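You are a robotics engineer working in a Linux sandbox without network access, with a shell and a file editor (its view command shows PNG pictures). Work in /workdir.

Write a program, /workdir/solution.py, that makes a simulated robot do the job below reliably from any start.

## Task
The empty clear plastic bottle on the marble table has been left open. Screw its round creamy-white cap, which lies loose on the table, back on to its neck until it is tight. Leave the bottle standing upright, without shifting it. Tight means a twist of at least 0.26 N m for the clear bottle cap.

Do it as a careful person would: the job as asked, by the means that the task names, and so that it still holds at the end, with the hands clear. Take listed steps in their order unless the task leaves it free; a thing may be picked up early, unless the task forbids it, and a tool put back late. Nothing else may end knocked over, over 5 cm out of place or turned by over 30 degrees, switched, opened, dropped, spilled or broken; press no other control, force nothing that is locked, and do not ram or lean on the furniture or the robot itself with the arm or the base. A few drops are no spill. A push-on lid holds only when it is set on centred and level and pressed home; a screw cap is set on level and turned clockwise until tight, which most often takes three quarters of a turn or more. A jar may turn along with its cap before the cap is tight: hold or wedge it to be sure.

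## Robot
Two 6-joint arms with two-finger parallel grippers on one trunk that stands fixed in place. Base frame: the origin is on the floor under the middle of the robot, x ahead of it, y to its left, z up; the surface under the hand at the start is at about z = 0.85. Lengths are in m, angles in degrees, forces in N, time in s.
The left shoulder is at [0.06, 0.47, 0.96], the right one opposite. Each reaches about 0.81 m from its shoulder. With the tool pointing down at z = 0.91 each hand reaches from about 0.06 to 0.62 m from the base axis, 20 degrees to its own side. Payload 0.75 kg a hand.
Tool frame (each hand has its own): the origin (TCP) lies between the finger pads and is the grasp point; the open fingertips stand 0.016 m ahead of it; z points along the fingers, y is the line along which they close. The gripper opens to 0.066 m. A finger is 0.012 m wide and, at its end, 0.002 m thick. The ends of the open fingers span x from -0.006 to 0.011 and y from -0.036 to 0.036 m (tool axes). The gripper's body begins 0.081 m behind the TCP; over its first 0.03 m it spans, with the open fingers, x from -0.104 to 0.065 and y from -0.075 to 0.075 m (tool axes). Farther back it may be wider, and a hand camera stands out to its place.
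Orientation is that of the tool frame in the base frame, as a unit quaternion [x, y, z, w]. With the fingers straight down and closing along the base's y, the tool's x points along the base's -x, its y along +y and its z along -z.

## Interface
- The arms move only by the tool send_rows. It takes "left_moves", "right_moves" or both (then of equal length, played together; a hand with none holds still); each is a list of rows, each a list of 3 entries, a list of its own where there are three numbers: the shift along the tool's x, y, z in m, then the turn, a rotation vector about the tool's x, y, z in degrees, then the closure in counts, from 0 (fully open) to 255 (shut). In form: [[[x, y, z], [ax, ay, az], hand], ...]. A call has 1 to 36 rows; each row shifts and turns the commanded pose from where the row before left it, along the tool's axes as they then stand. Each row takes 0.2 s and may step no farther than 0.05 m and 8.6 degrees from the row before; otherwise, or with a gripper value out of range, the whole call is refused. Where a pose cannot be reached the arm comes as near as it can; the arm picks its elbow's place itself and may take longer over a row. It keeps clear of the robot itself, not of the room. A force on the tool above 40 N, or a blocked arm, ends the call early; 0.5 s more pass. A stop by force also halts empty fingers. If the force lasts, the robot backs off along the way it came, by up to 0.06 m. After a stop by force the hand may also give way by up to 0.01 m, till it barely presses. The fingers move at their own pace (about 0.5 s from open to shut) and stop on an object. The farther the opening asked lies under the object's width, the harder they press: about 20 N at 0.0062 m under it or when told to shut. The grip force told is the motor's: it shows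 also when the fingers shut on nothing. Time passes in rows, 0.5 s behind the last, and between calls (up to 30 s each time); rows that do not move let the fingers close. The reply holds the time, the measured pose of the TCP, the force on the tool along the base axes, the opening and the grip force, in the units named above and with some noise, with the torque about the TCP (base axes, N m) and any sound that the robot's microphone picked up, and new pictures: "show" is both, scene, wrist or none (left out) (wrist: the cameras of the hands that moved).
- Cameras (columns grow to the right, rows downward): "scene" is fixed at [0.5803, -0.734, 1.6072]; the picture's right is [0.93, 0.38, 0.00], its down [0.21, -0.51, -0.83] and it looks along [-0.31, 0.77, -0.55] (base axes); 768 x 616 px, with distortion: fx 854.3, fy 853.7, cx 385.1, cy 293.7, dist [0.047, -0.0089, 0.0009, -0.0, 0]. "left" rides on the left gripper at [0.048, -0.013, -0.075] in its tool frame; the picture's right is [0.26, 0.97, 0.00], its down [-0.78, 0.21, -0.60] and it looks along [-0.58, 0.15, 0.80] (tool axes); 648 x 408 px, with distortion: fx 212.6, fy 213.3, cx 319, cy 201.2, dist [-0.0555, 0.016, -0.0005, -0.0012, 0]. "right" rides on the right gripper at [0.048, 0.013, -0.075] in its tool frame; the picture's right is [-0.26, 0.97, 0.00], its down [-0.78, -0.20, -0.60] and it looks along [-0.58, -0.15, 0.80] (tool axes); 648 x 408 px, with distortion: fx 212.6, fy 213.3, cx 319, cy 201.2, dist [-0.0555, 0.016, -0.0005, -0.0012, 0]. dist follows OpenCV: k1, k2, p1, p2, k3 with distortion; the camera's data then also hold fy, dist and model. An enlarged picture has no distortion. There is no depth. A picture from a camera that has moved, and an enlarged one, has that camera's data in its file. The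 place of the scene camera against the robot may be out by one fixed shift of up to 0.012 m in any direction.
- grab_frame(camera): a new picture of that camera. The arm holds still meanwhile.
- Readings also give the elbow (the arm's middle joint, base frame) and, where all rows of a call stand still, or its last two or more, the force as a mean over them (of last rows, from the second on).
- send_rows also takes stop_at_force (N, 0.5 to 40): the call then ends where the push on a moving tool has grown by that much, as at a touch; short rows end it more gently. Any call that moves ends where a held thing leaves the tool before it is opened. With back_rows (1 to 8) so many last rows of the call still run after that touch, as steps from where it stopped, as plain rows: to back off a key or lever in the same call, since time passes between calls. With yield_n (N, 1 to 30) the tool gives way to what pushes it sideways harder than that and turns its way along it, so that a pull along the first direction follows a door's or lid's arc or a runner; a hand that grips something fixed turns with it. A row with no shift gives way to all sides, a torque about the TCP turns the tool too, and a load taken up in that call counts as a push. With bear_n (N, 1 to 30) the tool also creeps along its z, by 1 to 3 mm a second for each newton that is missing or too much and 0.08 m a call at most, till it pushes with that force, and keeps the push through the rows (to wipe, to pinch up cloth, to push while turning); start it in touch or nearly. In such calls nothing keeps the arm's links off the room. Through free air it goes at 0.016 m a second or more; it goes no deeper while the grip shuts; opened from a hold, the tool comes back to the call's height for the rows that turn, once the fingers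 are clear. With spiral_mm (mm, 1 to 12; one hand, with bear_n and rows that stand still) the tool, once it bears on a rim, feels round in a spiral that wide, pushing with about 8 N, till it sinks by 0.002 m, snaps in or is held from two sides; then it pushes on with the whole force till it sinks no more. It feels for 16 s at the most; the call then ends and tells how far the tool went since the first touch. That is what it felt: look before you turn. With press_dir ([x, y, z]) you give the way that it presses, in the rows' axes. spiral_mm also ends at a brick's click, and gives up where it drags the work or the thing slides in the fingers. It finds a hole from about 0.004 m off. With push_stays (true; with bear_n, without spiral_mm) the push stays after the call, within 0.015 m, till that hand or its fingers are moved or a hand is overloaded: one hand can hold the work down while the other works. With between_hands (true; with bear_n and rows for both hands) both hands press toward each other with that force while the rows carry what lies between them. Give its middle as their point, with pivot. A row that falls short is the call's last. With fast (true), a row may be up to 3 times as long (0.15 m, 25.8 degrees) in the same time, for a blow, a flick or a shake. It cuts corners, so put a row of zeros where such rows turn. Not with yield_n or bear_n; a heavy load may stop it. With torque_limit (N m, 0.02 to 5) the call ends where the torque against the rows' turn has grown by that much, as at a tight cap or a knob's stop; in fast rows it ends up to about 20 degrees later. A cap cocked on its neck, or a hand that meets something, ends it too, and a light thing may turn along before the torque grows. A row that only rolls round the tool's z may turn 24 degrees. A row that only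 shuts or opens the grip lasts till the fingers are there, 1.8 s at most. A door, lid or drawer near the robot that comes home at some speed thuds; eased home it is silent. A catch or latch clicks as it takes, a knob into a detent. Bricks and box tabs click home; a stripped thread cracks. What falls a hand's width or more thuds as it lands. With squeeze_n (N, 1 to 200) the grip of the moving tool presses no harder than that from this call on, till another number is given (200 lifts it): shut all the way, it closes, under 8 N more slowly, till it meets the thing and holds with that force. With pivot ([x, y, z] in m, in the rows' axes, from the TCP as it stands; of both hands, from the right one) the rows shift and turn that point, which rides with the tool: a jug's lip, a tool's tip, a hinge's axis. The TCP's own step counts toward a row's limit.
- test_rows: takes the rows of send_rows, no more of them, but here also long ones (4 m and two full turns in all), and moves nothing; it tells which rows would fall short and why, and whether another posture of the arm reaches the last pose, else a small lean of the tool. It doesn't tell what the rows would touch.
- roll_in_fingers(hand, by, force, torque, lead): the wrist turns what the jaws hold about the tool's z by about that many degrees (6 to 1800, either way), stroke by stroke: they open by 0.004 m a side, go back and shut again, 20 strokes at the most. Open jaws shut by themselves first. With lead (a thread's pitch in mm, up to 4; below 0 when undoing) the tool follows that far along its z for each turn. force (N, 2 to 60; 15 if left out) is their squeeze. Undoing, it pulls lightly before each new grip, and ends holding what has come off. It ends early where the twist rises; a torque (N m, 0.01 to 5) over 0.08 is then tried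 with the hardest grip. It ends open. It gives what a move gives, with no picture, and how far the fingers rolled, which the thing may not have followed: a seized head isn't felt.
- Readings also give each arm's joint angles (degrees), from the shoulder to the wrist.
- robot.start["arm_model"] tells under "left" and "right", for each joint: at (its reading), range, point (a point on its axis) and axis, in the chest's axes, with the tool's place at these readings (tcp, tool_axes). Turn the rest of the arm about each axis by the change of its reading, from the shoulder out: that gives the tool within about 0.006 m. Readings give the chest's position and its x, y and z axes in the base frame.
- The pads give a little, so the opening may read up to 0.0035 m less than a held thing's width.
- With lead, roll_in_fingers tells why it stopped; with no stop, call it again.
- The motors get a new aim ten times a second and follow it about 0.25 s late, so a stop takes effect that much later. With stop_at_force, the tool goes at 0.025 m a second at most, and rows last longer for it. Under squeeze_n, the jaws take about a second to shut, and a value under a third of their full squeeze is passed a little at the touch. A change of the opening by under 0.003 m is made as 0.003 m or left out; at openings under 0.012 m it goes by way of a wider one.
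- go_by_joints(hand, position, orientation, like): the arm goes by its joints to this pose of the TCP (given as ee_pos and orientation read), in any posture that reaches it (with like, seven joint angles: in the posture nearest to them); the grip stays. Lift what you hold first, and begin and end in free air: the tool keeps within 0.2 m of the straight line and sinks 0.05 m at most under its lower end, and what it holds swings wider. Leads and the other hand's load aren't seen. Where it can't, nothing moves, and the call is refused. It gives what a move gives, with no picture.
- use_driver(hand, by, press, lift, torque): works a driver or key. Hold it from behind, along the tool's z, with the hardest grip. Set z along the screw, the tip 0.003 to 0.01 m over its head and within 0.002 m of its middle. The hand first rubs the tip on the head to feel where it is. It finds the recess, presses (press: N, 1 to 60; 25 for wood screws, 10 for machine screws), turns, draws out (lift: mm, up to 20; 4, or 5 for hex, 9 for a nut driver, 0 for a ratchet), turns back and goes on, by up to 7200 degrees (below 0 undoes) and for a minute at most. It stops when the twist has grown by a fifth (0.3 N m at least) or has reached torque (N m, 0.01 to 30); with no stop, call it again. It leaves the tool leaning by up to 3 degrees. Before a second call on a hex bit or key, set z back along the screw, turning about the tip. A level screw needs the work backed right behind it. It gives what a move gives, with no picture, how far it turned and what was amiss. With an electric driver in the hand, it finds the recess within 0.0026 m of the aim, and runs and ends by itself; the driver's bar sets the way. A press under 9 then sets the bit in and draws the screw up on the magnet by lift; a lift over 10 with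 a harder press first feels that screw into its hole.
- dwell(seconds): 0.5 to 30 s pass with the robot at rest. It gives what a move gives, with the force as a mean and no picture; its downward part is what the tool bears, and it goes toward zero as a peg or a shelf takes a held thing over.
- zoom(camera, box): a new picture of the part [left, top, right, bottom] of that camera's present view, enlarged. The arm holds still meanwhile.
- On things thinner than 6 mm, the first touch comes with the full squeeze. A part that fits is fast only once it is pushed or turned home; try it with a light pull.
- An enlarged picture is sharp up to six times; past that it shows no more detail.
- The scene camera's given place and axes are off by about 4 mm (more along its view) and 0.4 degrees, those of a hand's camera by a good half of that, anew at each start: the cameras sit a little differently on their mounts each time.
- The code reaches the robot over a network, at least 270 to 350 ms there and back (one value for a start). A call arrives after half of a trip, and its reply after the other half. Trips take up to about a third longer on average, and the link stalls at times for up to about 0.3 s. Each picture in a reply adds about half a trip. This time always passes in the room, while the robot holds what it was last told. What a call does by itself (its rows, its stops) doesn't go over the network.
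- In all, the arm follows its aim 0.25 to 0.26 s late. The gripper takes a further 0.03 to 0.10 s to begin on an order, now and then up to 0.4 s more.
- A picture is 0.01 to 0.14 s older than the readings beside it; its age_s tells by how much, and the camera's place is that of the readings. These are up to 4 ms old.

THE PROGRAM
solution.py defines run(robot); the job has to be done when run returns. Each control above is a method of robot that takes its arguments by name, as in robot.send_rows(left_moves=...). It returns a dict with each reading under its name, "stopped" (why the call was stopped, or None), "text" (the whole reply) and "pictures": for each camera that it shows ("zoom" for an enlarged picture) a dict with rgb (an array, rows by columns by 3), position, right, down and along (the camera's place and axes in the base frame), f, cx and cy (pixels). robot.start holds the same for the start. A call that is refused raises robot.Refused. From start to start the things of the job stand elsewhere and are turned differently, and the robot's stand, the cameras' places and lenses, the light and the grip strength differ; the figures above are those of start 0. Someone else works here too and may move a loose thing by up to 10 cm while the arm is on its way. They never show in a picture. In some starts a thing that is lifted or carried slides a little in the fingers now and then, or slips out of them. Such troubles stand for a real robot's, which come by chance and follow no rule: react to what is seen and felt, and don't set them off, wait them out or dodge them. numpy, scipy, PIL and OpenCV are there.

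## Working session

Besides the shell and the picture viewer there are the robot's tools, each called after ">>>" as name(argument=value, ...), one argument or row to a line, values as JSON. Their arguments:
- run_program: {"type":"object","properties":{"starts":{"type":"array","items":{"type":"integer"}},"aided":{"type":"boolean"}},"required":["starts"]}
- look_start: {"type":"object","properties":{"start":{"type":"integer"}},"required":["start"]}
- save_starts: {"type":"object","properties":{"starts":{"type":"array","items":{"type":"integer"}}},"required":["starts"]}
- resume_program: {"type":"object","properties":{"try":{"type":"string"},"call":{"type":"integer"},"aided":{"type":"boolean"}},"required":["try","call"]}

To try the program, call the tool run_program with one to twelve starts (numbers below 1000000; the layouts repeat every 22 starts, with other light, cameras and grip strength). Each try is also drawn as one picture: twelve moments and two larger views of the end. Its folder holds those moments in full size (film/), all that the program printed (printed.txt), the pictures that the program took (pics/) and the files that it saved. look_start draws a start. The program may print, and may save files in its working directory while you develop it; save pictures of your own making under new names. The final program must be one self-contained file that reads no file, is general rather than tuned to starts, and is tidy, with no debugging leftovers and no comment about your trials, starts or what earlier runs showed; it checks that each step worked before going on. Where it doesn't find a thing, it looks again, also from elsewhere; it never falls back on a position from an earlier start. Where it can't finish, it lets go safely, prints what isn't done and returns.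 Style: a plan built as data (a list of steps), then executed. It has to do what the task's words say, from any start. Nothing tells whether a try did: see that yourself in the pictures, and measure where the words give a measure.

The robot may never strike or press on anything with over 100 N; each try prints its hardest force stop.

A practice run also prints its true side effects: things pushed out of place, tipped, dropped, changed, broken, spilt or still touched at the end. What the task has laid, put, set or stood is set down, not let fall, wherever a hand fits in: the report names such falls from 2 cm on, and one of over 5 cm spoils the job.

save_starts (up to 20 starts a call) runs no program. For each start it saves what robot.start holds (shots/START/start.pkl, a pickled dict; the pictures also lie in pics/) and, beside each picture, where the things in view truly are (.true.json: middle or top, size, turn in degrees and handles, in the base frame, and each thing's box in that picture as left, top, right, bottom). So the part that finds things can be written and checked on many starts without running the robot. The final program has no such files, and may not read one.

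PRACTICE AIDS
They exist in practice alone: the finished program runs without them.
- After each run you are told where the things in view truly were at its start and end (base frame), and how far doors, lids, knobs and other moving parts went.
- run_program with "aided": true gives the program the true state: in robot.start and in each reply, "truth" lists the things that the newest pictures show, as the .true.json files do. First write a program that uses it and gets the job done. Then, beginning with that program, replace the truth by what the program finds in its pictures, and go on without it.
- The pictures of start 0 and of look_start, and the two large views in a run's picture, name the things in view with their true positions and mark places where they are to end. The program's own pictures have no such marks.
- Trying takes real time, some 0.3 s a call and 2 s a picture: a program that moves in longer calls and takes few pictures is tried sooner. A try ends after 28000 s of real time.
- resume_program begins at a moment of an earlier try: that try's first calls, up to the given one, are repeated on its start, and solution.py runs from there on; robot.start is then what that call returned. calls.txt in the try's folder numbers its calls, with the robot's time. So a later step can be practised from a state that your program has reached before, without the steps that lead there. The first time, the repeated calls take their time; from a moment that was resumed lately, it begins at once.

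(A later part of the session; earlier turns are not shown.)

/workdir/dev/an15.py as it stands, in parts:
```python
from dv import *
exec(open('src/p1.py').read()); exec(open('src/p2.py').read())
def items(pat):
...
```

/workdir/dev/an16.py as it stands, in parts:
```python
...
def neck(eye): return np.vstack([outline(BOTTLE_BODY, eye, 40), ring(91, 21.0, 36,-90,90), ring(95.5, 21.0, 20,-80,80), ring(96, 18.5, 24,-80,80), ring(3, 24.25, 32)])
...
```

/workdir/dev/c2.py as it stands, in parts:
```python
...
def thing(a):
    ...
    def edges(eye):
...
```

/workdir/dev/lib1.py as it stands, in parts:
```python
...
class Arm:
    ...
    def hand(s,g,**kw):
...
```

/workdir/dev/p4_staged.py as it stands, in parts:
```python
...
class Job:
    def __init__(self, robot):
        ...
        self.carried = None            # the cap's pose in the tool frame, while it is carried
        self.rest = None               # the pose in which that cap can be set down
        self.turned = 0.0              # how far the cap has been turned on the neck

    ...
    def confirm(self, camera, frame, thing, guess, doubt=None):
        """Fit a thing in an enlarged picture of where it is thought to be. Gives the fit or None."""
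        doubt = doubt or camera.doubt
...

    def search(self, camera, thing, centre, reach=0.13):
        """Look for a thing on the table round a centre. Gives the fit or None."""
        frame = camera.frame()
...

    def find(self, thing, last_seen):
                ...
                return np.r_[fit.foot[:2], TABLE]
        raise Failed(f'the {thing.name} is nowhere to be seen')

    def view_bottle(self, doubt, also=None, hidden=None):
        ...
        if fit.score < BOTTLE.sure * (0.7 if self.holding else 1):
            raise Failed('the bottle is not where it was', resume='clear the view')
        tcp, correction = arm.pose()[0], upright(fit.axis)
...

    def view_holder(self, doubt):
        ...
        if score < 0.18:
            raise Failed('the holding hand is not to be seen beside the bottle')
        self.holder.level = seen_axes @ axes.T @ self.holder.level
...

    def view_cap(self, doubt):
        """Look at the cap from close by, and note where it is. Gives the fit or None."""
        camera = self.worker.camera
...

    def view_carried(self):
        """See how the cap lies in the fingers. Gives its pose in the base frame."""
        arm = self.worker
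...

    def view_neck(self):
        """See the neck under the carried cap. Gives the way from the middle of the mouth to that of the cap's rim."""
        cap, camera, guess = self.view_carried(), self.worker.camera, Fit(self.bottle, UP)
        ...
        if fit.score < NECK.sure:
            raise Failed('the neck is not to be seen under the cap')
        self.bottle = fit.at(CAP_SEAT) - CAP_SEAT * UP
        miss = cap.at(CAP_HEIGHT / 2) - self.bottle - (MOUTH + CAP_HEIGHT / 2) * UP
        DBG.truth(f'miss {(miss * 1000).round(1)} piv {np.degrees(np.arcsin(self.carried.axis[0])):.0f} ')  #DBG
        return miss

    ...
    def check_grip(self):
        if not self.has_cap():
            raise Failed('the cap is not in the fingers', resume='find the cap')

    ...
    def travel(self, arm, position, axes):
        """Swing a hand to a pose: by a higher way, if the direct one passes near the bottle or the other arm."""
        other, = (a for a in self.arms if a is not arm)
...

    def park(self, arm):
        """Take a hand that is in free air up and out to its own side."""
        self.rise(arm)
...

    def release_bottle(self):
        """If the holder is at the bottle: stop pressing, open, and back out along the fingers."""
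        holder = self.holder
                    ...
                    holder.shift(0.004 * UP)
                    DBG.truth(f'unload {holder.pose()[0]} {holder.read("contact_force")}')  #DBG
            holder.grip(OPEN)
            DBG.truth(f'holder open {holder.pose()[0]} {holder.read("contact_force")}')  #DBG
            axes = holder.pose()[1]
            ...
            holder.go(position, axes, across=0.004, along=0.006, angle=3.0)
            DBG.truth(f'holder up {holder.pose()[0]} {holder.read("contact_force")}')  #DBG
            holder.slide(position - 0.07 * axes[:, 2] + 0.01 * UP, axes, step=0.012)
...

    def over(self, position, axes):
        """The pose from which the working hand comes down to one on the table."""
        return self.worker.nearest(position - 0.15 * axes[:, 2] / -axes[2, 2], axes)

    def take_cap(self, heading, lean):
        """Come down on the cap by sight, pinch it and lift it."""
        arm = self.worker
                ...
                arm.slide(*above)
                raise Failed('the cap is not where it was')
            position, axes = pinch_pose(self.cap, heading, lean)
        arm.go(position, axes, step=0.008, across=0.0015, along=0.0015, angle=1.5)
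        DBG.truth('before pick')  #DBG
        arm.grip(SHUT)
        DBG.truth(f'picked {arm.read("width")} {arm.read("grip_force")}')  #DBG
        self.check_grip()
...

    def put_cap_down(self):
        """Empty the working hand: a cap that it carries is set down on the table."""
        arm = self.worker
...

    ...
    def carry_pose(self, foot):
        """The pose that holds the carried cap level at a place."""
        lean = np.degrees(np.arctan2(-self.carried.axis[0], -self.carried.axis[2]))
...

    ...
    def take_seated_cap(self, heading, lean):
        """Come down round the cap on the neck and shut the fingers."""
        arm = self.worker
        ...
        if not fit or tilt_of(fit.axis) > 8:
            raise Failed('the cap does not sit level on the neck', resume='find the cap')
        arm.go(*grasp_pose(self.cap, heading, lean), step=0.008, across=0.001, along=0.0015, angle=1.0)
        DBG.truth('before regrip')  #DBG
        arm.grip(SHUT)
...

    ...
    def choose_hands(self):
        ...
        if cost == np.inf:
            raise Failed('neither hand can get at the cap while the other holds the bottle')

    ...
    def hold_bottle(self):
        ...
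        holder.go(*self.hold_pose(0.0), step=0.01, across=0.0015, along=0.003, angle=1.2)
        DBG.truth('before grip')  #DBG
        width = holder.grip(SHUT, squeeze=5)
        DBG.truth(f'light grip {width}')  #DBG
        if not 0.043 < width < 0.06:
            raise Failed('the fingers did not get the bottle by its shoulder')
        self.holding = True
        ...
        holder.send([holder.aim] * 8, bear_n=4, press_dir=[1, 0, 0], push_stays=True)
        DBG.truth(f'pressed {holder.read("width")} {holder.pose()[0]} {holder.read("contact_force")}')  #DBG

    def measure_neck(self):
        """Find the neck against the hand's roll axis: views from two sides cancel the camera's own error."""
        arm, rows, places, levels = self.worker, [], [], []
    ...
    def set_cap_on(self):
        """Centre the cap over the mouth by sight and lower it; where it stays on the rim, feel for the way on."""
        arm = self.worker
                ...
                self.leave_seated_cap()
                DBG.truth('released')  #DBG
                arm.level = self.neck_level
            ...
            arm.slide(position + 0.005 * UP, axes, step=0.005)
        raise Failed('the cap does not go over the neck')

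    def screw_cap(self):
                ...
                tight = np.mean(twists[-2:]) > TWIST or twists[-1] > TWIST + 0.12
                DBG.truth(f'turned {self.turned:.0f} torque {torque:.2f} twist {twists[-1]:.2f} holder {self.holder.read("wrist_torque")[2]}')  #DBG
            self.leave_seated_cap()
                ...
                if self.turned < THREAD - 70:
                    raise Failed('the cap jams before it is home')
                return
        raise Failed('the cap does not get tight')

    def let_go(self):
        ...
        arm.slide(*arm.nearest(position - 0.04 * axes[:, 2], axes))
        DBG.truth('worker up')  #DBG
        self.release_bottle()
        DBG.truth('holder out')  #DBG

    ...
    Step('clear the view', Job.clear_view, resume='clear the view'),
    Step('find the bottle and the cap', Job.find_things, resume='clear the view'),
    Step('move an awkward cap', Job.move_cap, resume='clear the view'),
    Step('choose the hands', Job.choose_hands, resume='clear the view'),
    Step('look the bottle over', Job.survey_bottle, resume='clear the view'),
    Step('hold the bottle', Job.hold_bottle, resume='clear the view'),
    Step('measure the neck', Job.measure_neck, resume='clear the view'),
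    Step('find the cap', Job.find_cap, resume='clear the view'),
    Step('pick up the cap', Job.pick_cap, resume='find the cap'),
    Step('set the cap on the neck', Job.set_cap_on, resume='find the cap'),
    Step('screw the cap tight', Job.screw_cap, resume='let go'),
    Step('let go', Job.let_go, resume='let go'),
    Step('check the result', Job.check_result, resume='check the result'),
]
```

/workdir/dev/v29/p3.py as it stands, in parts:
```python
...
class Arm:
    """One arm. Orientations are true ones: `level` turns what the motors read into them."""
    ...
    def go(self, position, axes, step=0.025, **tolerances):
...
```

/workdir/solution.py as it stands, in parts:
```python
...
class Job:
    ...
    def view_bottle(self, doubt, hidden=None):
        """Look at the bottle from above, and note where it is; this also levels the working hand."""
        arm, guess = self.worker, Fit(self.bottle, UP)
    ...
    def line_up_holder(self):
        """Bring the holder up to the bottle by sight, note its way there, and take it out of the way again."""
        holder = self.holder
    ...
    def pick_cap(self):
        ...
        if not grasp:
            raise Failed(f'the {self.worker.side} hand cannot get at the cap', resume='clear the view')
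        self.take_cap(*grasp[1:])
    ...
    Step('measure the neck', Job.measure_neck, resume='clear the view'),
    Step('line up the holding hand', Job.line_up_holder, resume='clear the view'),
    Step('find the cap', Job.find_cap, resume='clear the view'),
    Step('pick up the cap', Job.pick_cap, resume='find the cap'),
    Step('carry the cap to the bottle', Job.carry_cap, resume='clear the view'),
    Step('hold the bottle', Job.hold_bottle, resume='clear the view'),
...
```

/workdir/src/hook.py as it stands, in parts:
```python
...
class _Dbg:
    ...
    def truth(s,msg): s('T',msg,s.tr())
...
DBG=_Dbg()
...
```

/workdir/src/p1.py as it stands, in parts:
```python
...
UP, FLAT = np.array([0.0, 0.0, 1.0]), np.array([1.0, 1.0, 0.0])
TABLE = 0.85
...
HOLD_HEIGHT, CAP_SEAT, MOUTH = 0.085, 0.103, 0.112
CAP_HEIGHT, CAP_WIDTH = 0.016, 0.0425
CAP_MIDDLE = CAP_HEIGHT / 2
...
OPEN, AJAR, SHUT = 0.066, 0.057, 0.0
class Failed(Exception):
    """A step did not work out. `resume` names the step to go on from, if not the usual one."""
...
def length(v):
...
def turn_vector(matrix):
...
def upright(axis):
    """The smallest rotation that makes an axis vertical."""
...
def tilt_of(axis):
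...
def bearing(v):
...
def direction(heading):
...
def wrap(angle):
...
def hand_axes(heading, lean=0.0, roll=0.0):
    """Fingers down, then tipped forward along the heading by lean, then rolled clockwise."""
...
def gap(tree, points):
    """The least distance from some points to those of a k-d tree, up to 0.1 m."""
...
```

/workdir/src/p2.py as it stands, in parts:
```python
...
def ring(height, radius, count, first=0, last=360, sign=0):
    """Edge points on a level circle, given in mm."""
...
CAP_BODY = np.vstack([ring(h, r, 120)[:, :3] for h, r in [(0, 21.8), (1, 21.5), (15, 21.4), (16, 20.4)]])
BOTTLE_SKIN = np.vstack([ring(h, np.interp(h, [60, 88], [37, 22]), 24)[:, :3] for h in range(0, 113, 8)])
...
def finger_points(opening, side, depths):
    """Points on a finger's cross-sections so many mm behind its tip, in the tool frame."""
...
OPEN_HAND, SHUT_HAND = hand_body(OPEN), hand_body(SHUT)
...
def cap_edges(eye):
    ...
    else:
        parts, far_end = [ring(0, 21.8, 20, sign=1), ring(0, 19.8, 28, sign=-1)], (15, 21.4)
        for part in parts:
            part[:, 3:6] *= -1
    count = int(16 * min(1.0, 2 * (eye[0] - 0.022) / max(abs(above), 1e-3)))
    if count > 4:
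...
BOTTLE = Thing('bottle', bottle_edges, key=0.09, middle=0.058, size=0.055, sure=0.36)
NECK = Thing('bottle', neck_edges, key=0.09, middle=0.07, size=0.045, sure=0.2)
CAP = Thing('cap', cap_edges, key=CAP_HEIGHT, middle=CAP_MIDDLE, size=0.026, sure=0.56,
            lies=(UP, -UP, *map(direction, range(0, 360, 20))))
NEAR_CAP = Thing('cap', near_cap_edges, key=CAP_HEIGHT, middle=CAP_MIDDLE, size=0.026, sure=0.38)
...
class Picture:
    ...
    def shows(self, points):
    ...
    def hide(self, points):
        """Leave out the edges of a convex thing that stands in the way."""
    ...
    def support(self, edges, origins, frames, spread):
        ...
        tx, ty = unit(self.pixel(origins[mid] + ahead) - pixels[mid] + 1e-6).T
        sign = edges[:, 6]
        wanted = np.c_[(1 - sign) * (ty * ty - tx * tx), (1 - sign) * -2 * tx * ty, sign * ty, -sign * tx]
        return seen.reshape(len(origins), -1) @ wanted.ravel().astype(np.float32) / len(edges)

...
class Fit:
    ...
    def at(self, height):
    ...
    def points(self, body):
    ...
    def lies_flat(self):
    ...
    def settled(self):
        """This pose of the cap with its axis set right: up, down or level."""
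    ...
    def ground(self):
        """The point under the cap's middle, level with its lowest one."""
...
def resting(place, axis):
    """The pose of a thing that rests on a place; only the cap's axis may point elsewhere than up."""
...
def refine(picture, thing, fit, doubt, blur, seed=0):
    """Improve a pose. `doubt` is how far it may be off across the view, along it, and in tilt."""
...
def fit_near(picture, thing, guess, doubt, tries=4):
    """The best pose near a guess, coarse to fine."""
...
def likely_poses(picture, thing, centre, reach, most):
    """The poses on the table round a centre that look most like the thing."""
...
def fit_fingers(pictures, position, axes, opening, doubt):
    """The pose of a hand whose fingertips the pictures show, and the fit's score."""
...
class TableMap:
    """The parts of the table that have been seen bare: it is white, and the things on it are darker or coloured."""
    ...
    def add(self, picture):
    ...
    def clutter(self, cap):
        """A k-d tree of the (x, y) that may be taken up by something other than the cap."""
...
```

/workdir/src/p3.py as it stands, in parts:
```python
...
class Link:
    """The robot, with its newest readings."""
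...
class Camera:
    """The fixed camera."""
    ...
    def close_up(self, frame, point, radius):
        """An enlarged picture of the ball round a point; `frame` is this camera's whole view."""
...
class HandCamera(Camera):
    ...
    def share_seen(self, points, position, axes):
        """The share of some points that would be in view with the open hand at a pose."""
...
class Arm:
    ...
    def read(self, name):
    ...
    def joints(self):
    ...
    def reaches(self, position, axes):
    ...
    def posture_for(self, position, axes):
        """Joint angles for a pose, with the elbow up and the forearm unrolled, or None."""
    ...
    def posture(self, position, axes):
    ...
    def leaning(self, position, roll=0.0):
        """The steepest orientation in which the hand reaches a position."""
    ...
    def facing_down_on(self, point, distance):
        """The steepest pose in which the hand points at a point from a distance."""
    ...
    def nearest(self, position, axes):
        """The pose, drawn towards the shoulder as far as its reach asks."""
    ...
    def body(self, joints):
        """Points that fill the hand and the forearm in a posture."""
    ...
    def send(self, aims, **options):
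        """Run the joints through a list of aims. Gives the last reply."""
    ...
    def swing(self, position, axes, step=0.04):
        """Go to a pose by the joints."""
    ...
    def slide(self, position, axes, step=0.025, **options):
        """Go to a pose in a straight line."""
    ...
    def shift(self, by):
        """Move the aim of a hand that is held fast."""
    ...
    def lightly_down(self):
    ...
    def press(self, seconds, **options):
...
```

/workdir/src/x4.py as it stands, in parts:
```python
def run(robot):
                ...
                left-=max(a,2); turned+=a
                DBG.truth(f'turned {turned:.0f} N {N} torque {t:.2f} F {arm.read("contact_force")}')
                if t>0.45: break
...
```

```bash
cd /workdir; python - <<'E'
p=open('src/p2.py').read()
p=p.replace('''        parts, far_end = [ring(0, 21.8, 20, sign=1), ring(0, 19.8, 28, sign=-1)], (15, 21.4)
        for part in parts:
            part[:, 3:6] *= -1
''','''        parts, far_end = [ring(0, 21.8, 20, sign=-1), ring(0, 19.8, 28, sign=1)], (15, 21.4)
''')
p=p.replace('''        sign = edges[:, 6]
        wanted = np.c_[(1 - sign) * (ty * ty - tx * tx), (1 - sign) * -2 * tx * ty, sign * ty, -sign * tx]
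''','''        sign, either = edges[:, 6], 1 - np.abs(edges[:, 6])
        wanted = np.c_[either * (ty * ty - tx * tx), either * -2 * tx * ty, sign * ty, -sign * tx]
''')
open('src/p2.py','w').write(p)
E
cat > src/p4.py <<'E'
# ---------------------------------------------------------------- planning

GRASP = np.array([0.0, 0.0, 0.012])      # the point of the tool that goes on the cap's axis to turn it,
PINCH = np.array([0.003, 0.0, 0.008])    # the one that goes to its middle to carry it,
FINGERTIP = np.array([0.004, 0.0, 0.016])  # and the one that goes on its top to draw it along
CARRY_LEANS = range(0, 31, 3)            # a hand that leans more hardly sees the neck
TIP_LEANS = (-33, -20, 0, 12, 24, 36, 48)  # beyond these the camera or its mount comes near the table


def grasp_pose(point, tool_point, heading, lean, floor):
    """The pose with a point of the tool on a point, raised as far as keeps the fingertips over a floor."""
    axes = hand_axes(heading, lean)
    position = point - axes @ tool_point
    lowest = min(position[2] + axes[2] @ [x, 0, 0.016] for x in (-0.001, 0.011))
    return position + max(floor - lowest, 0) * UP, axes


def pinch_pose(cap, heading, lean):
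    return grasp_pose(cap.at(CAP_MIDDLE), PINCH, heading, lean, floor=cap.ground()[2] + 0.006)


def screw_pose(foot, heading, lean):
    return grasp_pose(foot, GRASP, heading, lean, floor=foot[2] + 0.0035)


def hold_pose(arm, bottle, standoff=0.0, height=HOLD_HEIGHT):
    """The pose of a level hand that is so far short of the bottle's axis."""
    heading = arm.heading(bottle)
    return bottle + height * UP - standoff * direction(heading), hand_axes(heading, 88)


def lookout(arm, bottle, lean):
    """Where a carried cap leaves the hand's camera a view of the bottle."""
    return bottle + (MOUTH + 0.03) * UP + (0.025 - 0.001 * lean) * direction(arm.heading(bottle))


def roll_range(arm):
    """The rolls that keep a hand's camera mount away from the other hand's side."""
    return (-165, -5) if arm.side == 'left' else (5, 165)


@dataclass(order=True)
class Grasp:
    cost: float
    heading: float
    lean: float


@dataclass
class Move:
    """A way to move the cap on the table: by pinching it or, with no `setting`, by drawing it along."""
    cost: float
    arm: Arm
    grasp: Grasp
    setting: Grasp
    result: Fit


class Planner:
    """Finds grasps and strokes within the arms' reach that keep clear of the bottle, the clutter and each other."""

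    def __init__(self, arms, bottle, clutter):
        self.arms, self.bottle, self.clutter = arms, bottle, clutter
        self.skin = cKDTree(bottle + BOTTLE_SKIN)
        self.strokes = {worker: self.stroke(worker, holder) for worker, holder in (arms, arms[::-1])}

    def stroke(self, worker, holder):
        """Lean, and first and last heading, of a stroke: a roll, or a leaning hand's swing round the neck."""
        position, axes = hold_pose(holder, self.bottle)
        if holder.posture_for(position, axes) is None:
            return None
        holding = cKDTree(position + OPEN_HAND @ axes.T)
        seat, heading = self.bottle + CAP_SEAT * UP, worker.heading(self.bottle)
        swings = [(lean, middle - 40, middle + 40) for lean in range(2, 50, 2) for middle in (0, -15, 15, -30, 30)]
        for lean, first, last in [(0, *roll_range(worker)), *swings]:
            poses = [screw_pose(seat, heading - swivel, lean) for swivel in np.linspace(first, last, 9)]
            if all(worker.reaches(at + 0.016 * UP, axes) for at, axes in poses):
                if lean == 0 or min(gap(holding, at + OPEN_HAND @ axes.T) for at, axes in poses) > 0.014:
                    return lean, heading - first, heading - last
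        return None

    def crowding(self, points):
        """A cost for coming near the bottle or low over clutter; infinite for touching the bottle."""
        room = gap(self.skin, points)
        low = points[points[:, 2] < TABLE + 0.07, :2]
        over_clutter = (self.clutter.query(low, distance_upper_bound=0.01)[0] < 0.01).sum()
        return np.inf if room < 0.008 else 2000 * max(0.024 - room, 0) + over_clutter / 2

    def grasp(self, arm, cap, leans, headings=None):
        """The best grasp of a cap on the table, or None."""
        straight, best = arm.heading(cap.foot), None
        headings = straight + np.arange(-160, 161, 10) if headings is None else headings
        for plain in sorted(Grasp(abs(lean) + abs(wrap(heading - straight)) / 8, heading, lean)
                            for heading, lean in product(headings, leans)):
            if best and best.cost <= plain.cost:
                break
            position, axes = pinch_pose(cap, plain.heading, plain.lean)
            way_in = [position - back * axes[:, 2] for back in (0, 0.03)]
            if all(arm.reaches(at, axes) for at in way_in):
                cost = plain.cost + self.crowding(np.vstack([at + OPEN_HAND @ axes.T for at in way_in]))
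                if cost < (best.cost if best else np.inf) and arm.posture_for(position, axes) is not None:
                    best = Grasp(cost, plain.heading, plain.lean)
        return best

    def fetch(self, arm, cap):
        """The best grasp of an upright cap in which a hand can also set it on and screw it down, or None."""
        if cap.axis[2] < 0.7 or self.strokes[arm] is None:
            return None
        heading = arm.heading(self.bottle)
        leans = [lean for lean in CARRY_LEANS
                 if arm.reaches(*pinch_pose(Fit(lookout(arm, self.bottle, lean), UP), heading, lean))]
        return self.grasp(arm, cap, leans)

    def worker(self, cap):
        """The cost of the job for the hand that does it more easily, and that hand; or (inf, None)."""
        costs = [(grasp.cost + 1.5 * self.strokes[arm][0] + 10 * bool(self.strokes[arm][0]), arm)
                 for arm in self.arms if (grasp := self.fetch(arm, cap))]
        return min(costs, key=lambda pair: pair[0], default=(np.inf, None))

    def free_places(self, cap):
        """Places on bare table, at some distance from the bottle, with the cost of the job from each."""
        places = np.array([[x, y, TABLE] for x in np.arange(0.2, 0.6, 0.02) for y in np.arange(-0.36, 0.37, 0.02)])
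        room = np.minimum(self.clutter.query(places[:, :2])[0], np.linalg.norm(places - self.bottle, axis=1) - 0.06)
        chosen = []
        for place in places[np.argsort(-room)][:(room > 0.05).sum()]:
            if all(length(place - other) > 0.05 for other in chosen):
                chosen.append(place)
        costs = [self.worker(Fit(place, UP))[0] + 30 * length(place - cap.ground()) for place in chosen]
        return [(chosen[k], costs[k]) for k in np.argsort(costs)[:10] if costs[k] < np.inf]

    def carries(self, cap):
        """Ways to pinch the cap and set it down in a better place, or nearer to upright."""
        places = self.free_places(cap)
        sides = [None] if cap.lies_flat() else [[bearing(cap.axis)], [bearing(-cap.axis)]]
        for arm in self.arms:
            grasps = [g for lean, side in product(TIP_LEANS, sides) if (g := self.grasp(arm, cap, [lean], side))]
            for (place, worth), lean in product(places if grasps else [], TIP_LEANS):
                setting = self.grasp(arm, Fit(place, UP), [lean])
                for grasp in grasps if setting else []:
                    axis = hand_axes(setting.heading, lean) @ hand_axes(grasp.heading, grasp.lean).T @ cap.axis
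                    tilt = tilt_of(axis)
                    left_to_do = 2 * tilt if tilt < 43 else 300 if 80 < tilt < 100 else 600 if tilt > 170 else None
                    if left_to_do is not None:
                        cost = (grasp.cost + setting.cost) / 2 + worth + left_to_do
                        yield Move(cost, arm, grasp, setting, resting(place, axis))

    def drags(self, cap):
        """Ways to draw a flat cap away from the bottle with the fingertips on its top; the heading is a roll."""
        away, top = bearing(cap.foot - self.bottle), cap.ground() + (CAP_HEIGHT + FINGERTIP[2]) * UP
        for arm, roll, swerve in product(self.arms, range(-165, 166, 15), range(-90, 91, 15)):
            way = 0.06 * direction(away + swerve)
            result = resting(cap.ground() + way, cap.axis)
            if self.clutter.query(result.foot[:2])[0] > 0.035:
                axes = max((arm.leaning(top + 0.02 * UP + step, roll)[1] for step in (0, way)), key=lambda a: a[2, 2])
                lean = tilt_of(-axes[:, 2])
                cost = lean + self.crowding(np.vstack([top + k * way + SHUT_HAND @ axes.T for k in (0, 0.5, 1)]))
                if lean < 40 and cost < np.inf:
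                    yield Move(cost, arm, axes, None, result)

    def move(self, cap):
        """The best move of a cap that cannot be fetched as it lies, or None."""
        moves = list(self.carries(cap)) or (list(self.drags(cap)) if cap.lies_flat() else [])
        return min(moves, key=lambda move: move.cost, default=None)

    @staticmethod
    def views(arm, bottle, fingers, other_hand):
        """Two poses of a hand, far apart, that both show the bottle and the other hand's fingers."""
        obstacle, towards, views = cKDTree(other_hand), (fingers.mean(0) - bottle) * FLAT, []
        for share, height, roll in product((0, 0.3, 0.6), (0.17, 0.2), range(-165, 166, 15)):
            position, axes = arm.leaning(bottle + height * UP + share * towards, roll)
            if gap(obstacle, position + OPEN_HAND @ axes.T) > 0.025:
                seen = sum(arm.camera.share_seen(p, position, axes) for p in (fingers, bottle + BOTTLE_SKIN))
                views.append((seen - 3 * height, position + 0.048 * axes[:, 0], (position, axes)))
        if len(views) < 2:
            raise Failed('there is no room to look at the holding hand')
        pair = max(combinations(views, 2), key=lambda v: v[0][0] + v[1][0] + 10 * min(length(v[0][1] - v[1][1]), 0.07))
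        DBG('views', [(round(v[0], 2), v[2][0] - bottle) for v in pair], length(pair[0][1] - pair[1][1]))  #DBG
        return [view[2] for view in pair]


E
cat > src/p5.py <<'E'
# ---------------------------------------------------------------- the job

THREAD = 270  # the turn from seated to tight, roughly
TWIST = 0.36  # N m beyond free running; tight is 0.26
SEARCH_CENTRES = [(0.36, 0.0), (0.56, 0.0), (0.3, 0.24), (0.3, -0.24), (0.52, 0.24), (0.52, -0.24)]
HOLDER_WAY = [(0.19, 0.2), (0.075, 0.105), (0.035, 0.1), (0.0, 0.1), (0.0, HOLD_HEIGHT)]  # standoff and height


class Job:
    def __init__(self, robot):
        self.link = Link(robot)
        self.arms = [Arm(self.link, side) for side in ('left', 'right')]
        self.scene, self.table = Camera(self.link, 'scene'), TableMap()
        self.worker, self.holder = self.arms
        self.bottle = None          # where its foot is
        self.cap = None             # its pose when last seen out of the fingers
        self.carried = None         # its pose in the tool frame, while it is carried
        self.rest = None            # the pose in which a carried cap can be set down
        self.turned = 0.0           # how far it has been turned on the neck
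        self.offset = np.zeros(3)   # the holder's true place less the one it reads
        self.hold = None            # where the holder reads the bottle's foot to be
        self.neck_level = None      # the working hand's levelling over the neck

    def planner(self):
        return Planner(self.arms, self.bottle, self.table.clutter(self.cap))

    def work_with(self, arm):
        self.worker, self.holder = self.arms if arm is self.arms[0] else self.arms[::-1]
        self.offset = np.zeros(3)

    # Looking

    def confirm(self, camera, frame, thing, guess, doubt=None):
        """Fit a thing in an enlarged picture of where it is thought to be. Gives the fit or None."""
        doubt = doubt or camera.doubt
        picture = camera.close_up(frame, guess.at(thing.middle), thing.size + 2 * doubt[0])
        fit = fit_near(picture, thing, guess, doubt, tries=6)
        DBG.fit(picture, thing, fit, camera.name)  #DBG
        return fit if fit.score > thing.sure else None

    def search(self, camera, thing, centre, reach=0.13):
        """Look for a thing on the table round a centre. Gives the fit or None."""
        frame = camera.frame()
        self.table.add(frame)
        if not frame.shows(centre + np.vstack([np.zeros(3), np.eye(3), -np.eye(3)]) * reach / 2).any():
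            return None
        picture = camera.close_up(frame, centre + thing.middle * UP, reach + thing.size)
        fits = [refine(picture, thing, pose, camera.doubt, 1.0)
                for pose in likely_poses(picture, thing, centre, reach, 12)]
        DBG('search', thing.name, camera.name, centre, [(round(f.score, 2), round(tilt_of(f.axis))) for f in sorted(fits, key=lambda f: -f.score)][:6])  #DBG
        for fit in sorted(fits, key=lambda fit: -fit.score)[:2]:
            if fit.score > 0.6 * thing.sure and (found := self.confirm(camera, frame, thing, fit)):
                return found
        return None

    def find(self, thing, last_seen):
        """How a thing rests on the table: by the fixed camera, or else by a hand's camera from above."""
        centres = [np.array([x, y, TABLE]) for x, y in SEARCH_CENTRES]
        if last_seen is not None:
            centres = [np.r_[last_seen[:2], TABLE], *sorted(centres, key=lambda c: length(c - last_seen))]
        for centre in centres:
            if fit := self.search(self.scene, thing, centre):
                place, ray = fit.settled().ground(), fit.foot - self.scene.frame().eye
                return resting(place + ray * (TABLE - place[2]) / ray[2], fit.settled().axis)
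        for centre in centres:
            arm = min(self.arms, key=lambda a: length(a.shoulder - centre))
            self.travel(arm, *arm.leaning(centre + 0.27 * UP - 0.13 * direction(arm.heading(centre))))
            fit = self.search(arm.camera, thing, centre)
            self.park(arm)
            if fit:
                return resting(np.r_[fit.settled().ground()[:2], TABLE], fit.settled().axis)
        raise Failed(f'the {thing.name} is nowhere to be seen')

    def view_bottle(self, doubt, hidden=None):
        """Look at the bottle from above, and note where it is; this also levels the working hand."""
        arm, guess = self.worker, Fit(self.bottle, UP)
        picture = arm.camera.close_up(arm.camera.frame(), guess.at(BOTTLE.middle), BOTTLE.size + 2 * doubt[0])
        if hidden is not None:
            picture.hide(hidden.points(CAP_BODY))
        fit = fit_near(picture, BOTTLE, guess, doubt, tries=8)
        DBG.fit(picture, BOTTLE, fit, 'view')  #DBG
        if fit.score < BOTTLE.sure * (1 if hidden is None else 0.7):
            raise Failed('the bottle is not where it was', resume='clear the view')
        tcp, correction = arm.pose()[0], upright(fit.axis)
        arm.level = correction @ arm.level
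        self.bottle = tcp + correction @ (fit.foot - tcp)

    def view_holder(self, doubt):
        """See how far the holder truly stands from where it reads, against the bottle; this also levels it."""
        arm, (position, axes) = self.worker, self.holder.pose()
        guess, opening = position + self.offset, self.holder.read('width')
        fingers = guess + np.vstack([finger_points(opening, side, (0, 10, 20, 35)) for side in (1, -1)]) @ axes.T
        poses = Planner.views(arm, self.bottle, fingers, guess + OPEN_HAND @ axes.T)
        pictures, feet = [], []
        for pose in sorted(poses, key=lambda pose: length(arm.posture(*pose) - arm.joints())):
            self.travel(arm, *pose)
            self.view_bottle((0.003, 0.003, 1.0))
            pictures.append(arm.camera.close_up(arm.camera.frame(), guess, 0.05 + doubt))
            feet.append(self.bottle)
        self.bottle = np.mean(feet, 0)
        for picture, foot in zip(pictures, feet):
            picture.eye, picture.contrast = picture.eye + self.bottle - foot, 0.4
        seen, seen_axes, score = fit_fingers(pictures, guess, axes, opening, doubt)
        DBG.fingers(pictures, seen, seen_axes, opening, score, position, axes)  #DBG
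        if score < 0.33:
            raise Failed('the holding hand is not to be seen beside the bottle')
        self.holder.level = seen_axes @ axes.T @ self.holder.level
        self.offset = seen - position
        self.hold = self.bottle - self.offset

    def sight_cap(self):
        """See from the working hand where the cap lies. Gives how far that is from where it was thought to be."""
        arm, before = self.worker, self.cap
        self.travel(arm, *arm.facing_down_on(before.ground() + 0.03 * UP, 0.17))
        fit = self.search(arm.camera, CAP, before.ground(), reach=0.045)
        if not fit or fit.settled().axis @ before.axis < 0.9:
            raise Failed('the cap is not where it was', resume='clear the view')
        self.cap = fit.settled()
        return self.cap.ground() - before.ground()

    def view_cap(self, doubt):
        """Look at the cap from close by, and note where it is. Gives the fit or None."""
        camera = self.worker.camera
        fit = self.confirm(camera, camera.frame(), NEAR_CAP, self.cap, doubt)
        if fit:
            self.cap = fit.settled()
        return fit

    def view_carried(self):
        """See how the cap lies in the fingers. Gives its pose in the base frame."""
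        arm = self.worker
        self.check_grip()
        position, axes = arm.pose()
        guess, frame = Fit(position + axes @ self.carried.foot, axes @ self.carried.axis), arm.camera.frame()
        fit = (self.confirm(arm.camera, frame, NEAR_CAP, guess, (0.002, 0.002, 3.0))
               or self.confirm(arm.camera, frame, NEAR_CAP, guess, (0.005, 0.005, 8.0)) or guess)
        self.carried = Fit(axes.T @ (fit.foot - position), axes.T @ fit.axis)
        DBG('carried', self.carried.at(0.008), np.degrees(np.arcsin(self.carried.axis[:2])))  #DBG
        return fit

    def view_neck(self):
        """See the neck under the carried cap. Gives the way from the middle of the mouth to that of the cap's rim."""
        cap, camera, guess = self.view_carried(), self.worker.camera, Fit(self.bottle, UP)
        picture = camera.close_up(camera.frame(), guess.at(NECK.middle), NECK.size)
        picture.hide(cap.points(CAP_BODY))
        fit = fit_near(picture, NECK, guess, (0.003, 0.001, 0.5), tries=8)
        DBG.fit(picture, NECK, fit, 'neck')  #DBG
        if fit.score < NECK.sure:
            raise Failed('the neck is not to be seen under the cap')
        self.bottle = fit.at(CAP_SEAT) - CAP_SEAT * UP
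        miss = cap.at(CAP_MIDDLE) - self.bottle - (MOUTH + CAP_MIDDLE) * UP
        DBG.truth(f'miss {(miss * 1000).round(1)} piv {np.degrees(np.arcsin(self.carried.axis[0])):.0f} ')  #DBG
        return miss

    def has_cap(self):
        return self.worker.closure == 255 and abs(self.worker.read('width') - CAP_WIDTH) < 0.003

    def check_grip(self):
        if not self.has_cap():
            raise Failed('the cap is not in the fingers', resume='clear the view')

    # Moving about

    def rise(self, arm, height=0.2):
        position, axes = arm.pose()
        if position[2] < TABLE + height - 0.01:
            arm.slide(*arm.nearest(np.r_[position[:2], TABLE + height], axes))

    def travel(self, arm, position, axes):
        """Swing a hand to a pose: by a higher way, if the direct one passes near the bottle or the other arm."""
        other, = (a for a in self.arms if a is not arm)
        things = [other.body(other.joints()) + self.offset * (other is self.holder)]
        obstacles = cKDTree(np.vstack(things + ([] if self.bottle is None else [self.bottle + BOTTLE_SKIN])))
        for height in (0, 0.16, 0.19, 0.23, 0.27):
            start, end = (arm.nearest(np.r_[p[:2], max(p[2], TABLE + height)], a) if height else (p, a)
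                          for p, a in (arm.pose(), (position, axes)))
            way = np.linspace(arm.posture(*start) if height else arm.joints(), arm.posture(*end), 16)
            gaps = [gap(obstacles, arm.body(joints)) for joints in way]
            if min(gaps) > min(0.018, 0.8 * gaps[0], 0.8 * gaps[-1]):
                break
        DBG('travel', arm.side, height, np.round([gaps[0], min(gaps), gaps[-1]], 3))  #DBG
        if height:
            self.rise(arm, height)
        arm.swing(*end)
        if end[0][2] > position[2]:
            arm.slide(position, axes)

    def park(self, arm):
        """Take a hand that is in free air up and out to its own side."""
        self.rise(arm)
        self.travel(arm, *arm.leaning(np.array([0.24, 0.6 * arm.shoulder[1], TABLE + 0.27])))

    def over(self, position, axes):
        """The pose from which the working hand comes down to one on the table."""
        return self.worker.nearest(position + 0.15 * UP - 0.05 * axes[:, 2] * FLAT, axes)

    def holder_way(self):
        return [hold_pose(self.holder, self.hold, *stage) for stage in HOLDER_WAY]

    def release_bottle(self):
        """If the holder is at the bottle: stop pressing, open, and back out along the fingers."""
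        holder = self.holder
        position, axes = holder.pose()
        if tilt_of(-axes[:, 2]) > 75 and position[2] < TABLE + 0.14:
            if holder.closure:
                for _ in range(4):
                    if holder.read('contact_force')[2] > 2:
                        holder.shift(0.004 * UP)
                        DBG.truth(f'unload {holder.pose()[0]} {holder.read("contact_force")}')  #DBG
                holder.grip(OPEN)
                DBG.truth(f'holder open {holder.pose()[0]} {holder.read("contact_force")}')  #DBG
            axes = holder.pose()[1]
            position = position + 0.01 * UP
            holder.go(position, axes, across=0.004, along=0.006, angle=3.0)
            DBG.truth(f'holder up {holder.pose()[0]} {holder.read("contact_force")}')  #DBG
            holder.slide(position - 0.07 * axes[:, 2] + 0.01 * UP, axes, step=0.012)
            holder.slide(position - 0.14 * axes[:, 2] + 0.07 * UP, axes)

    # Handling the cap

    def take_cap(self, grasp):
        """Come down on the cap by sight, pinch it and lift it."""
        arm = self.worker
        position, axes = pinch_pose(self.cap, grasp.heading, grasp.lean)
        self.travel(arm, *self.over(position, axes))
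        for distance, doubt in ((0.04, (0.005, 0.005, 2.5)), (0.018, (0.002, 0.002, 2.0))):
            arm.slide(*arm.nearest(position - distance * (axes[:, 2] - 0.3 * UP), axes))
            if not self.view_cap(doubt):
                raise Failed('the cap is not where it was')
            position, axes = pinch_pose(self.cap, grasp.heading, grasp.lean)
        arm.go(position, axes, step=0.008, across=0.0015, along=0.003, angle=1.5)
        if self.cap.lies_flat():
            arm.press(seconds=1.6)
        DBG.truth('before pick')  #DBG
        arm.grip(SHUT)
        DBG.truth(f'picked {arm.read("width")} {arm.read("grip_force")}')  #DBG
        self.check_grip()
        position, axes = self.rest = arm.pose()
        self.carried = Fit(axes.T @ (self.cap.foot - position), axes.T @ self.cap.axis)
        arm.slide(*arm.nearest(position + 0.03 * UP, axes))
        DBG.truth('lifted')  #DBG
        self.view_carried()

    def put_cap_down(self):
        """Empty the working hand: a cap that it carries is set down on the table."""
        arm = self.worker
        if self.carried and self.has_cap():
            position, axes = self.rest
            self.rise(arm, 0.15)
            self.travel(arm, *self.over(position, axes))
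            arm.slide(*arm.nearest(position + 0.025 * UP, axes))
            arm.go(position + 0.012 * UP, axes, step=0.008, across=0.004, along=0.004, angle=2.0)
            arm.press(seconds=3)
            DBG.truth('set down')  #DBG
            arm.grip(OPEN)
            DBG.truth('opened')  #DBG
            arm.slide(*arm.nearest(arm.pose()[0] + 0.04 * UP, axes), step=0.01)
            DBG.truth('off')  #DBG
        elif arm.closure:
            arm.grip(OPEN)
        self.carried = None

    def drag_cap(self, axes, way):
        """Set the shut fingers on the cap and draw it along."""
        arm = self.worker
        arm.grip(SHUT, squeeze=10)
        self.travel(arm, *self.over(self.cap.ground(), axes))
        for height, doubt in ((0.04, (0.004, 0.004, 2.0)), (0.024, (0.002, 0.002, 2.0))):
            arm.slide(*arm.nearest(self.cap.ground() + height * UP - axes @ FINGERTIP, axes), step=0.012)
            if not self.view_cap(doubt):
                raise Failed('the cap is not where it was')
        arm.go(self.cap.ground() + 0.022 * UP - axes @ FINGERTIP, axes, step=0.008, across=0.003, along=0.003, angle=2.0)
        arm.press(seconds=2.4)
        DBG.truth('on top')  #DBG
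        arm.slide(arm.pose()[0] + way, axes, step=0.005, **arm.lightly_down())
        DBG.truth('drawn')  #DBG

    def move_cap(self, move):
        self.work_with(move.arm)
        start = self.cap.ground()
        if min(length(place - self.bottle) for place in (start, move.result.ground())) < 0.14:
            self.survey_bottle()
        error = self.sight_cap()
        if move.setting is None:
            self.drag_cap(move.grasp, move.result.ground() - start)
        else:
            self.take_cap(move.grasp)
            self.cap = Fit(move.result.foot + error, move.result.axis)
            self.rest = pinch_pose(self.cap, move.setting.heading, move.setting.lean)

    def carry_lean(self):
        return np.degrees(np.arctan2(-self.carried.axis[0], -self.carried.axis[2]))

    def carry_pose(self, foot):
        """The pose that holds the carried cap level at a place."""
        for more in range(0, 40, 2):
            axes = hand_axes(self.worker.heading(self.bottle), self.carry_lean() + more)
            position = foot + CAP_MIDDLE * UP - axes @ self.carried.at(CAP_MIDDLE)
            if self.worker.reaches(position, axes):
                break
        return position, axes

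    def take_seated_cap(self, heading, lean):
        """Come down round the cap on the neck and shut the fingers."""
        arm = self.worker
        arm.slide(*screw_pose(self.cap.foot + 0.016 * UP, heading, lean))
        fit = self.view_cap((0.002, 0.002, 2.0))
        if not fit or tilt_of(fit.axis) > 8:
            raise Failed('the cap does not sit level on the neck')
        arm.go(*screw_pose(self.cap.foot, heading, lean), step=0.008, across=0.001, along=0.0015, angle=1.0)
        DBG.truth('before regrip')  #DBG
        arm.grip(SHUT)
        if not self.has_cap():
            raise Failed('the fingers did not get the cap on the neck')

    def leave_seated_cap(self):
        arm = self.worker
        arm.grip(AJAR)
        position, axes = arm.pose()
        arm.slide(*arm.nearest(position + 0.016 * UP, axes))

    # The steps

    def clear_view(self):
        self.put_cap_down()
        self.rise(self.worker)
        self.release_bottle()
        for arm in (self.worker, self.holder):
            self.park(arm)

    def find_things(self):
        self.bottle = self.find(BOTTLE, self.bottle).foot
        self.cap = self.find(CAP, self.cap and self.cap.foot)

    def choose_hands(self):
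        """Give the cap to the hand that has it easier; if neither can fetch it as it lies, move it first."""
        for _ in range(5):
            planner = self.planner()
            cost, arm = planner.worker(self.cap)
            DBG('hands', cost, arm and arm.side, self.cap.ground(), self.cap.axis)  #DBG
            if arm:
                return self.work_with(arm)
            if not any(planner.strokes.values()):
                raise Failed('the bottle stands where the two hands cannot both reach it')
            move = planner.move(self.cap)
            if move is None:
                break
            DBG('move', move.cost, move.arm.side, move.grasp, move.setting, move.result.ground(), move.result.axis)  #DBG
            self.move_cap(move)
            self.clear_view()
            self.find_things()
        raise Failed('neither hand can get at the cap')

    def survey_bottle(self):
        for height, doubt in ((0.21, (0.01, 0.006, 3.0)), (0.17, (0.003, 0.003, 1.0))):
            self.travel(self.worker, *self.worker.leaning(self.bottle + height * UP))
            self.view_bottle(doubt)

    def measure_neck(self):
        """Find the neck against the hand's roll axis: views from two sides cancel the camera's own error."""
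        arm, rows, places, levels = self.worker, [], [], []
        for roll in roll_range(arm):
            self.travel(arm, *arm.leaning(self.bottle + 0.15 * UP, roll))
            self.view_bottle((0.003, 0.002, 1.0))
            rows.append(np.c_[np.eye(3), -arm.pose()[1][:, :2]])
            places.append(self.bottle)
            levels.append(arm.level)
        solution = np.linalg.lstsq(np.vstack(rows), np.concatenate(places), rcond=None)[0]
        self.bottle = solution[:3]
        arm.camera.shift[:2] += solution[3:]
        DBG('neck', solution, turn_vector(levels[0]), turn_vector(levels[1]))  #DBG
        arm.level = self.neck_level = Rotation.from_matrix(np.array(levels)).mean().as_matrix()

    def line_up_holder(self):
        """Bring the holder up to the bottle by sight, note its way there, and take it out of the way again."""
        holder, self.hold = self.holder, self.bottle
        holder.level = np.eye(3)
        self.travel(holder, *self.holder_way()[0])
        holder.slide(*self.holder_way()[1])
        self.view_holder(0.01)
        holder.go(*self.holder_way()[2], step=0.012, across=0.002, along=0.004, angle=1.5)
        self.view_holder(0.003)
        for pose in self.holder_way()[1::-1]:
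            holder.slide(*pose)
        self.park(holder)

    def pick_cap(self):
        self.put_cap_down()
        self.rise(self.worker, 0.15)
        self.sight_cap()
        grasp = self.planner().fetch(self.worker, self.cap)
        DBG('grasp', grasp and np.round([grasp.cost, grasp.heading, grasp.lean], 1), round(self.worker.heading(self.cap.foot)))  #DBG
        if not grasp:
            raise Failed(f'the {self.worker.side} hand cannot get at the cap', resume='clear the view')
        self.take_cap(grasp)

    def carry_cap(self):
        self.rise(self.worker, 0.14)
        DBG.truth('up')  #DBG
        self.travel(self.worker, *self.carry_pose(lookout(self.worker, self.bottle, self.carry_lean())))
        DBG.truth('over')  #DBG
        self.view_bottle((0.004, 0.004, 1.5), hidden=self.view_carried())
        if length((self.bottle - self.hold - self.offset) * FLAT) > 0.016:
            raise Failed('the bottle is not where it was')

    def hold_bottle(self):
        holder, (far, near, close, astride, there) = self.holder, self.holder_way()
        self.travel(holder, *far)
        holder.slide(*near)
        holder.go(*close, step=0.012, across=0.002, along=0.004, angle=1.5)
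        self.view_bottle((0.004, 0.004, 1.5), hidden=self.view_carried())
        holder.go(*astride, step=0.01, across=0.002, along=0.003, angle=1.5)
        holder.go(*there, step=0.005, across=0.0015, along=0.003, angle=1.2)
        DBG.truth('before grip')  #DBG
        width = holder.grip(SHUT, squeeze=5)
        DBG.truth(f'light grip {width}')  #DBG
        if not 0.043 < width < 0.062:
            raise Failed('the fingers did not get the bottle by its shoulder')
        holder.grip(SHUT, squeeze=20)
        holder.send([holder.aim] * 8, bear_n=4, press_dir=[1, 0, 0], push_stays=True)
        DBG.truth(f'pressed {holder.read("width")} {holder.pose()[0]} {holder.read("contact_force")}')  #DBG

    def set_cap_on(self):
        """Centre the cap over the mouth by sight and lower it; where it stays on the rim, feel for the way on."""
        arm = self.worker
        self.view_bottle((0.004, 0.004, 1.5), hidden=self.view_carried())
        for _ in range(5):
            position, axes = self.carry_pose(self.bottle + (MOUTH + 0.004) * UP)
            for _ in range(4):
                arm.go(position, axes, step=0.01)
                miss = self.view_neck()
                position = arm.pose()[0] - miss + 0.004 * UP
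                if length(miss[:2]) < 0.0012:
                    break
            arm.slide(position - 0.009 * UP, axes, step=0.002)
            DBG('down')  #DBG
            miss = self.view_neck()
            if miss[2] < -0.003:
                arm.press(seconds=2.4)
            elif length(miss[:2]) < 0.0035:
                DBG('spiral')  #DBG
                arm.press(seconds=2, spiral_mm=3)
            if self.view_neck()[2] < CAP_SEAT - MOUTH + 0.003:
                position, axes = arm.pose()
                self.cap, self.carried, self.turned = Fit(position + axes @ self.carried.foot, UP), None, 0.0
                DBG.truth('released')  #DBG
                return
            arm.slide(position + 0.005 * UP, axes, step=0.005)
        raise Failed('the cap does not go over the neck')

    def screw_cap(self):
        arm, free, twists = self.worker, [], [0.0]
        self.leave_seated_cap()
        arm.level = self.neck_level
        lean, first, last = self.stroke
        DBG('stroke', lean, first, last)  #DBG
        while self.turned < 3 * THREAD:
            self.take_seated_cap(first, lean)
            left, tight = first - last, False
            while left > 3 and not tight:
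                if free and (self.turned > THREAD - 45 or twists[-1] > 0.12):
                    angle, torque = arm.twist(4, GRASP, bear_n=4)
                else:
                    angle, torque = arm.twist(min(left, 24), GRASP, bear_n=4, torque_limit=0.25)
                    free.append(torque)
                left, self.turned = left - max(angle, 2), self.turned + angle
                twists.append(torque - min(np.median(free), 0.2))
                tight = np.mean(twists[-2:]) > TWIST or twists[-1] > TWIST + 0.12
                DBG.truth(f'turned {self.turned:.0f} torque {torque:.2f} twist {twists[-1]:.2f} holder {self.holder.read("wrist_torque")[2]}')  #DBG
            self.leave_seated_cap()
            if tight:
                if self.turned < THREAD - 70:
                    raise Failed('the cap jams before it is home')
                return
        raise Failed('the cap does not get tight')

    def let_go(self):
        arm = self.worker
        arm.grip(OPEN)
        position, axes = arm.pose()
        arm.slide(*arm.nearest(position - 0.04 * axes[:, 2], axes))
        DBG.truth('worker up')  #DBG
        self.release_bottle()
        DBG.truth('holder out')  #DBG

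    def check_result(self):
        fit = self.view_cap((0.004, 0.003, 2.0))
        if not fit or tilt_of(fit.axis) > 8:
            raise Failed('the cap is not to be seen level on the upright bottle')

    def withdraw(self):
        self.clear_view()
        DBG.truth('end')  #DBG


# ---------------------------------------------------------------- the plan

@dataclass(frozen=True)
class Step:
    name: str
    action: Callable
    resume: str  # the step to go on from if this one fails


PLAN = [
    Step('clear the view', Job.clear_view, resume='clear the view'),
    Step('find the bottle and the cap', Job.find_things, resume='clear the view'),
    Step('choose the hands', Job.choose_hands, resume='clear the view'),
    Step('look the bottle over', Job.survey_bottle, resume='clear the view'),
    Step('measure the neck', Job.measure_neck, resume='clear the view'),
    Step('line up the holding hand', Job.line_up_holder, resume='clear the view'),
    Step('pick up the cap', Job.pick_cap, resume='pick up the cap'),
    Step('carry the cap to the bottle', Job.carry_cap, resume='clear the view'),
    Step('hold the bottle', Job.hold_bottle, resume='clear the view'),
    Step('set the cap on the neck', Job.set_cap_on, resume='clear the view'),
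    Step('screw the cap tight', Job.screw_cap, resume='screw the cap tight'),
    Step('let go', Job.let_go, resume='let go'),
    Step('check the result', Job.check_result, resume='check the result'),
    Step('withdraw the hands', Job.withdraw, resume='withdraw the hands'),
]
E
python - <<'E'
p=open('/workdir/src/p5.py').read()
p=p.replace("""            if arm:
                return self.work_with(arm)
""","""            if arm:
                self.stroke = planner.strokes[arm]
                return self.work_with(arm)
""")
p=p.replace("""        self.neck_level = None ""","""        self.stroke = None          # lean, and first and last heading, of a stroke of the screwing
        self.neck_level = None """)
open('/workdir/src/p5.py','w').write(p)
E
sed -i 's#src/p4.py src/hook.py#src/p4.py src/p5.py src/hook.py#' dev/mk; dev/mk x1
```

```text
1495 solution.py
```

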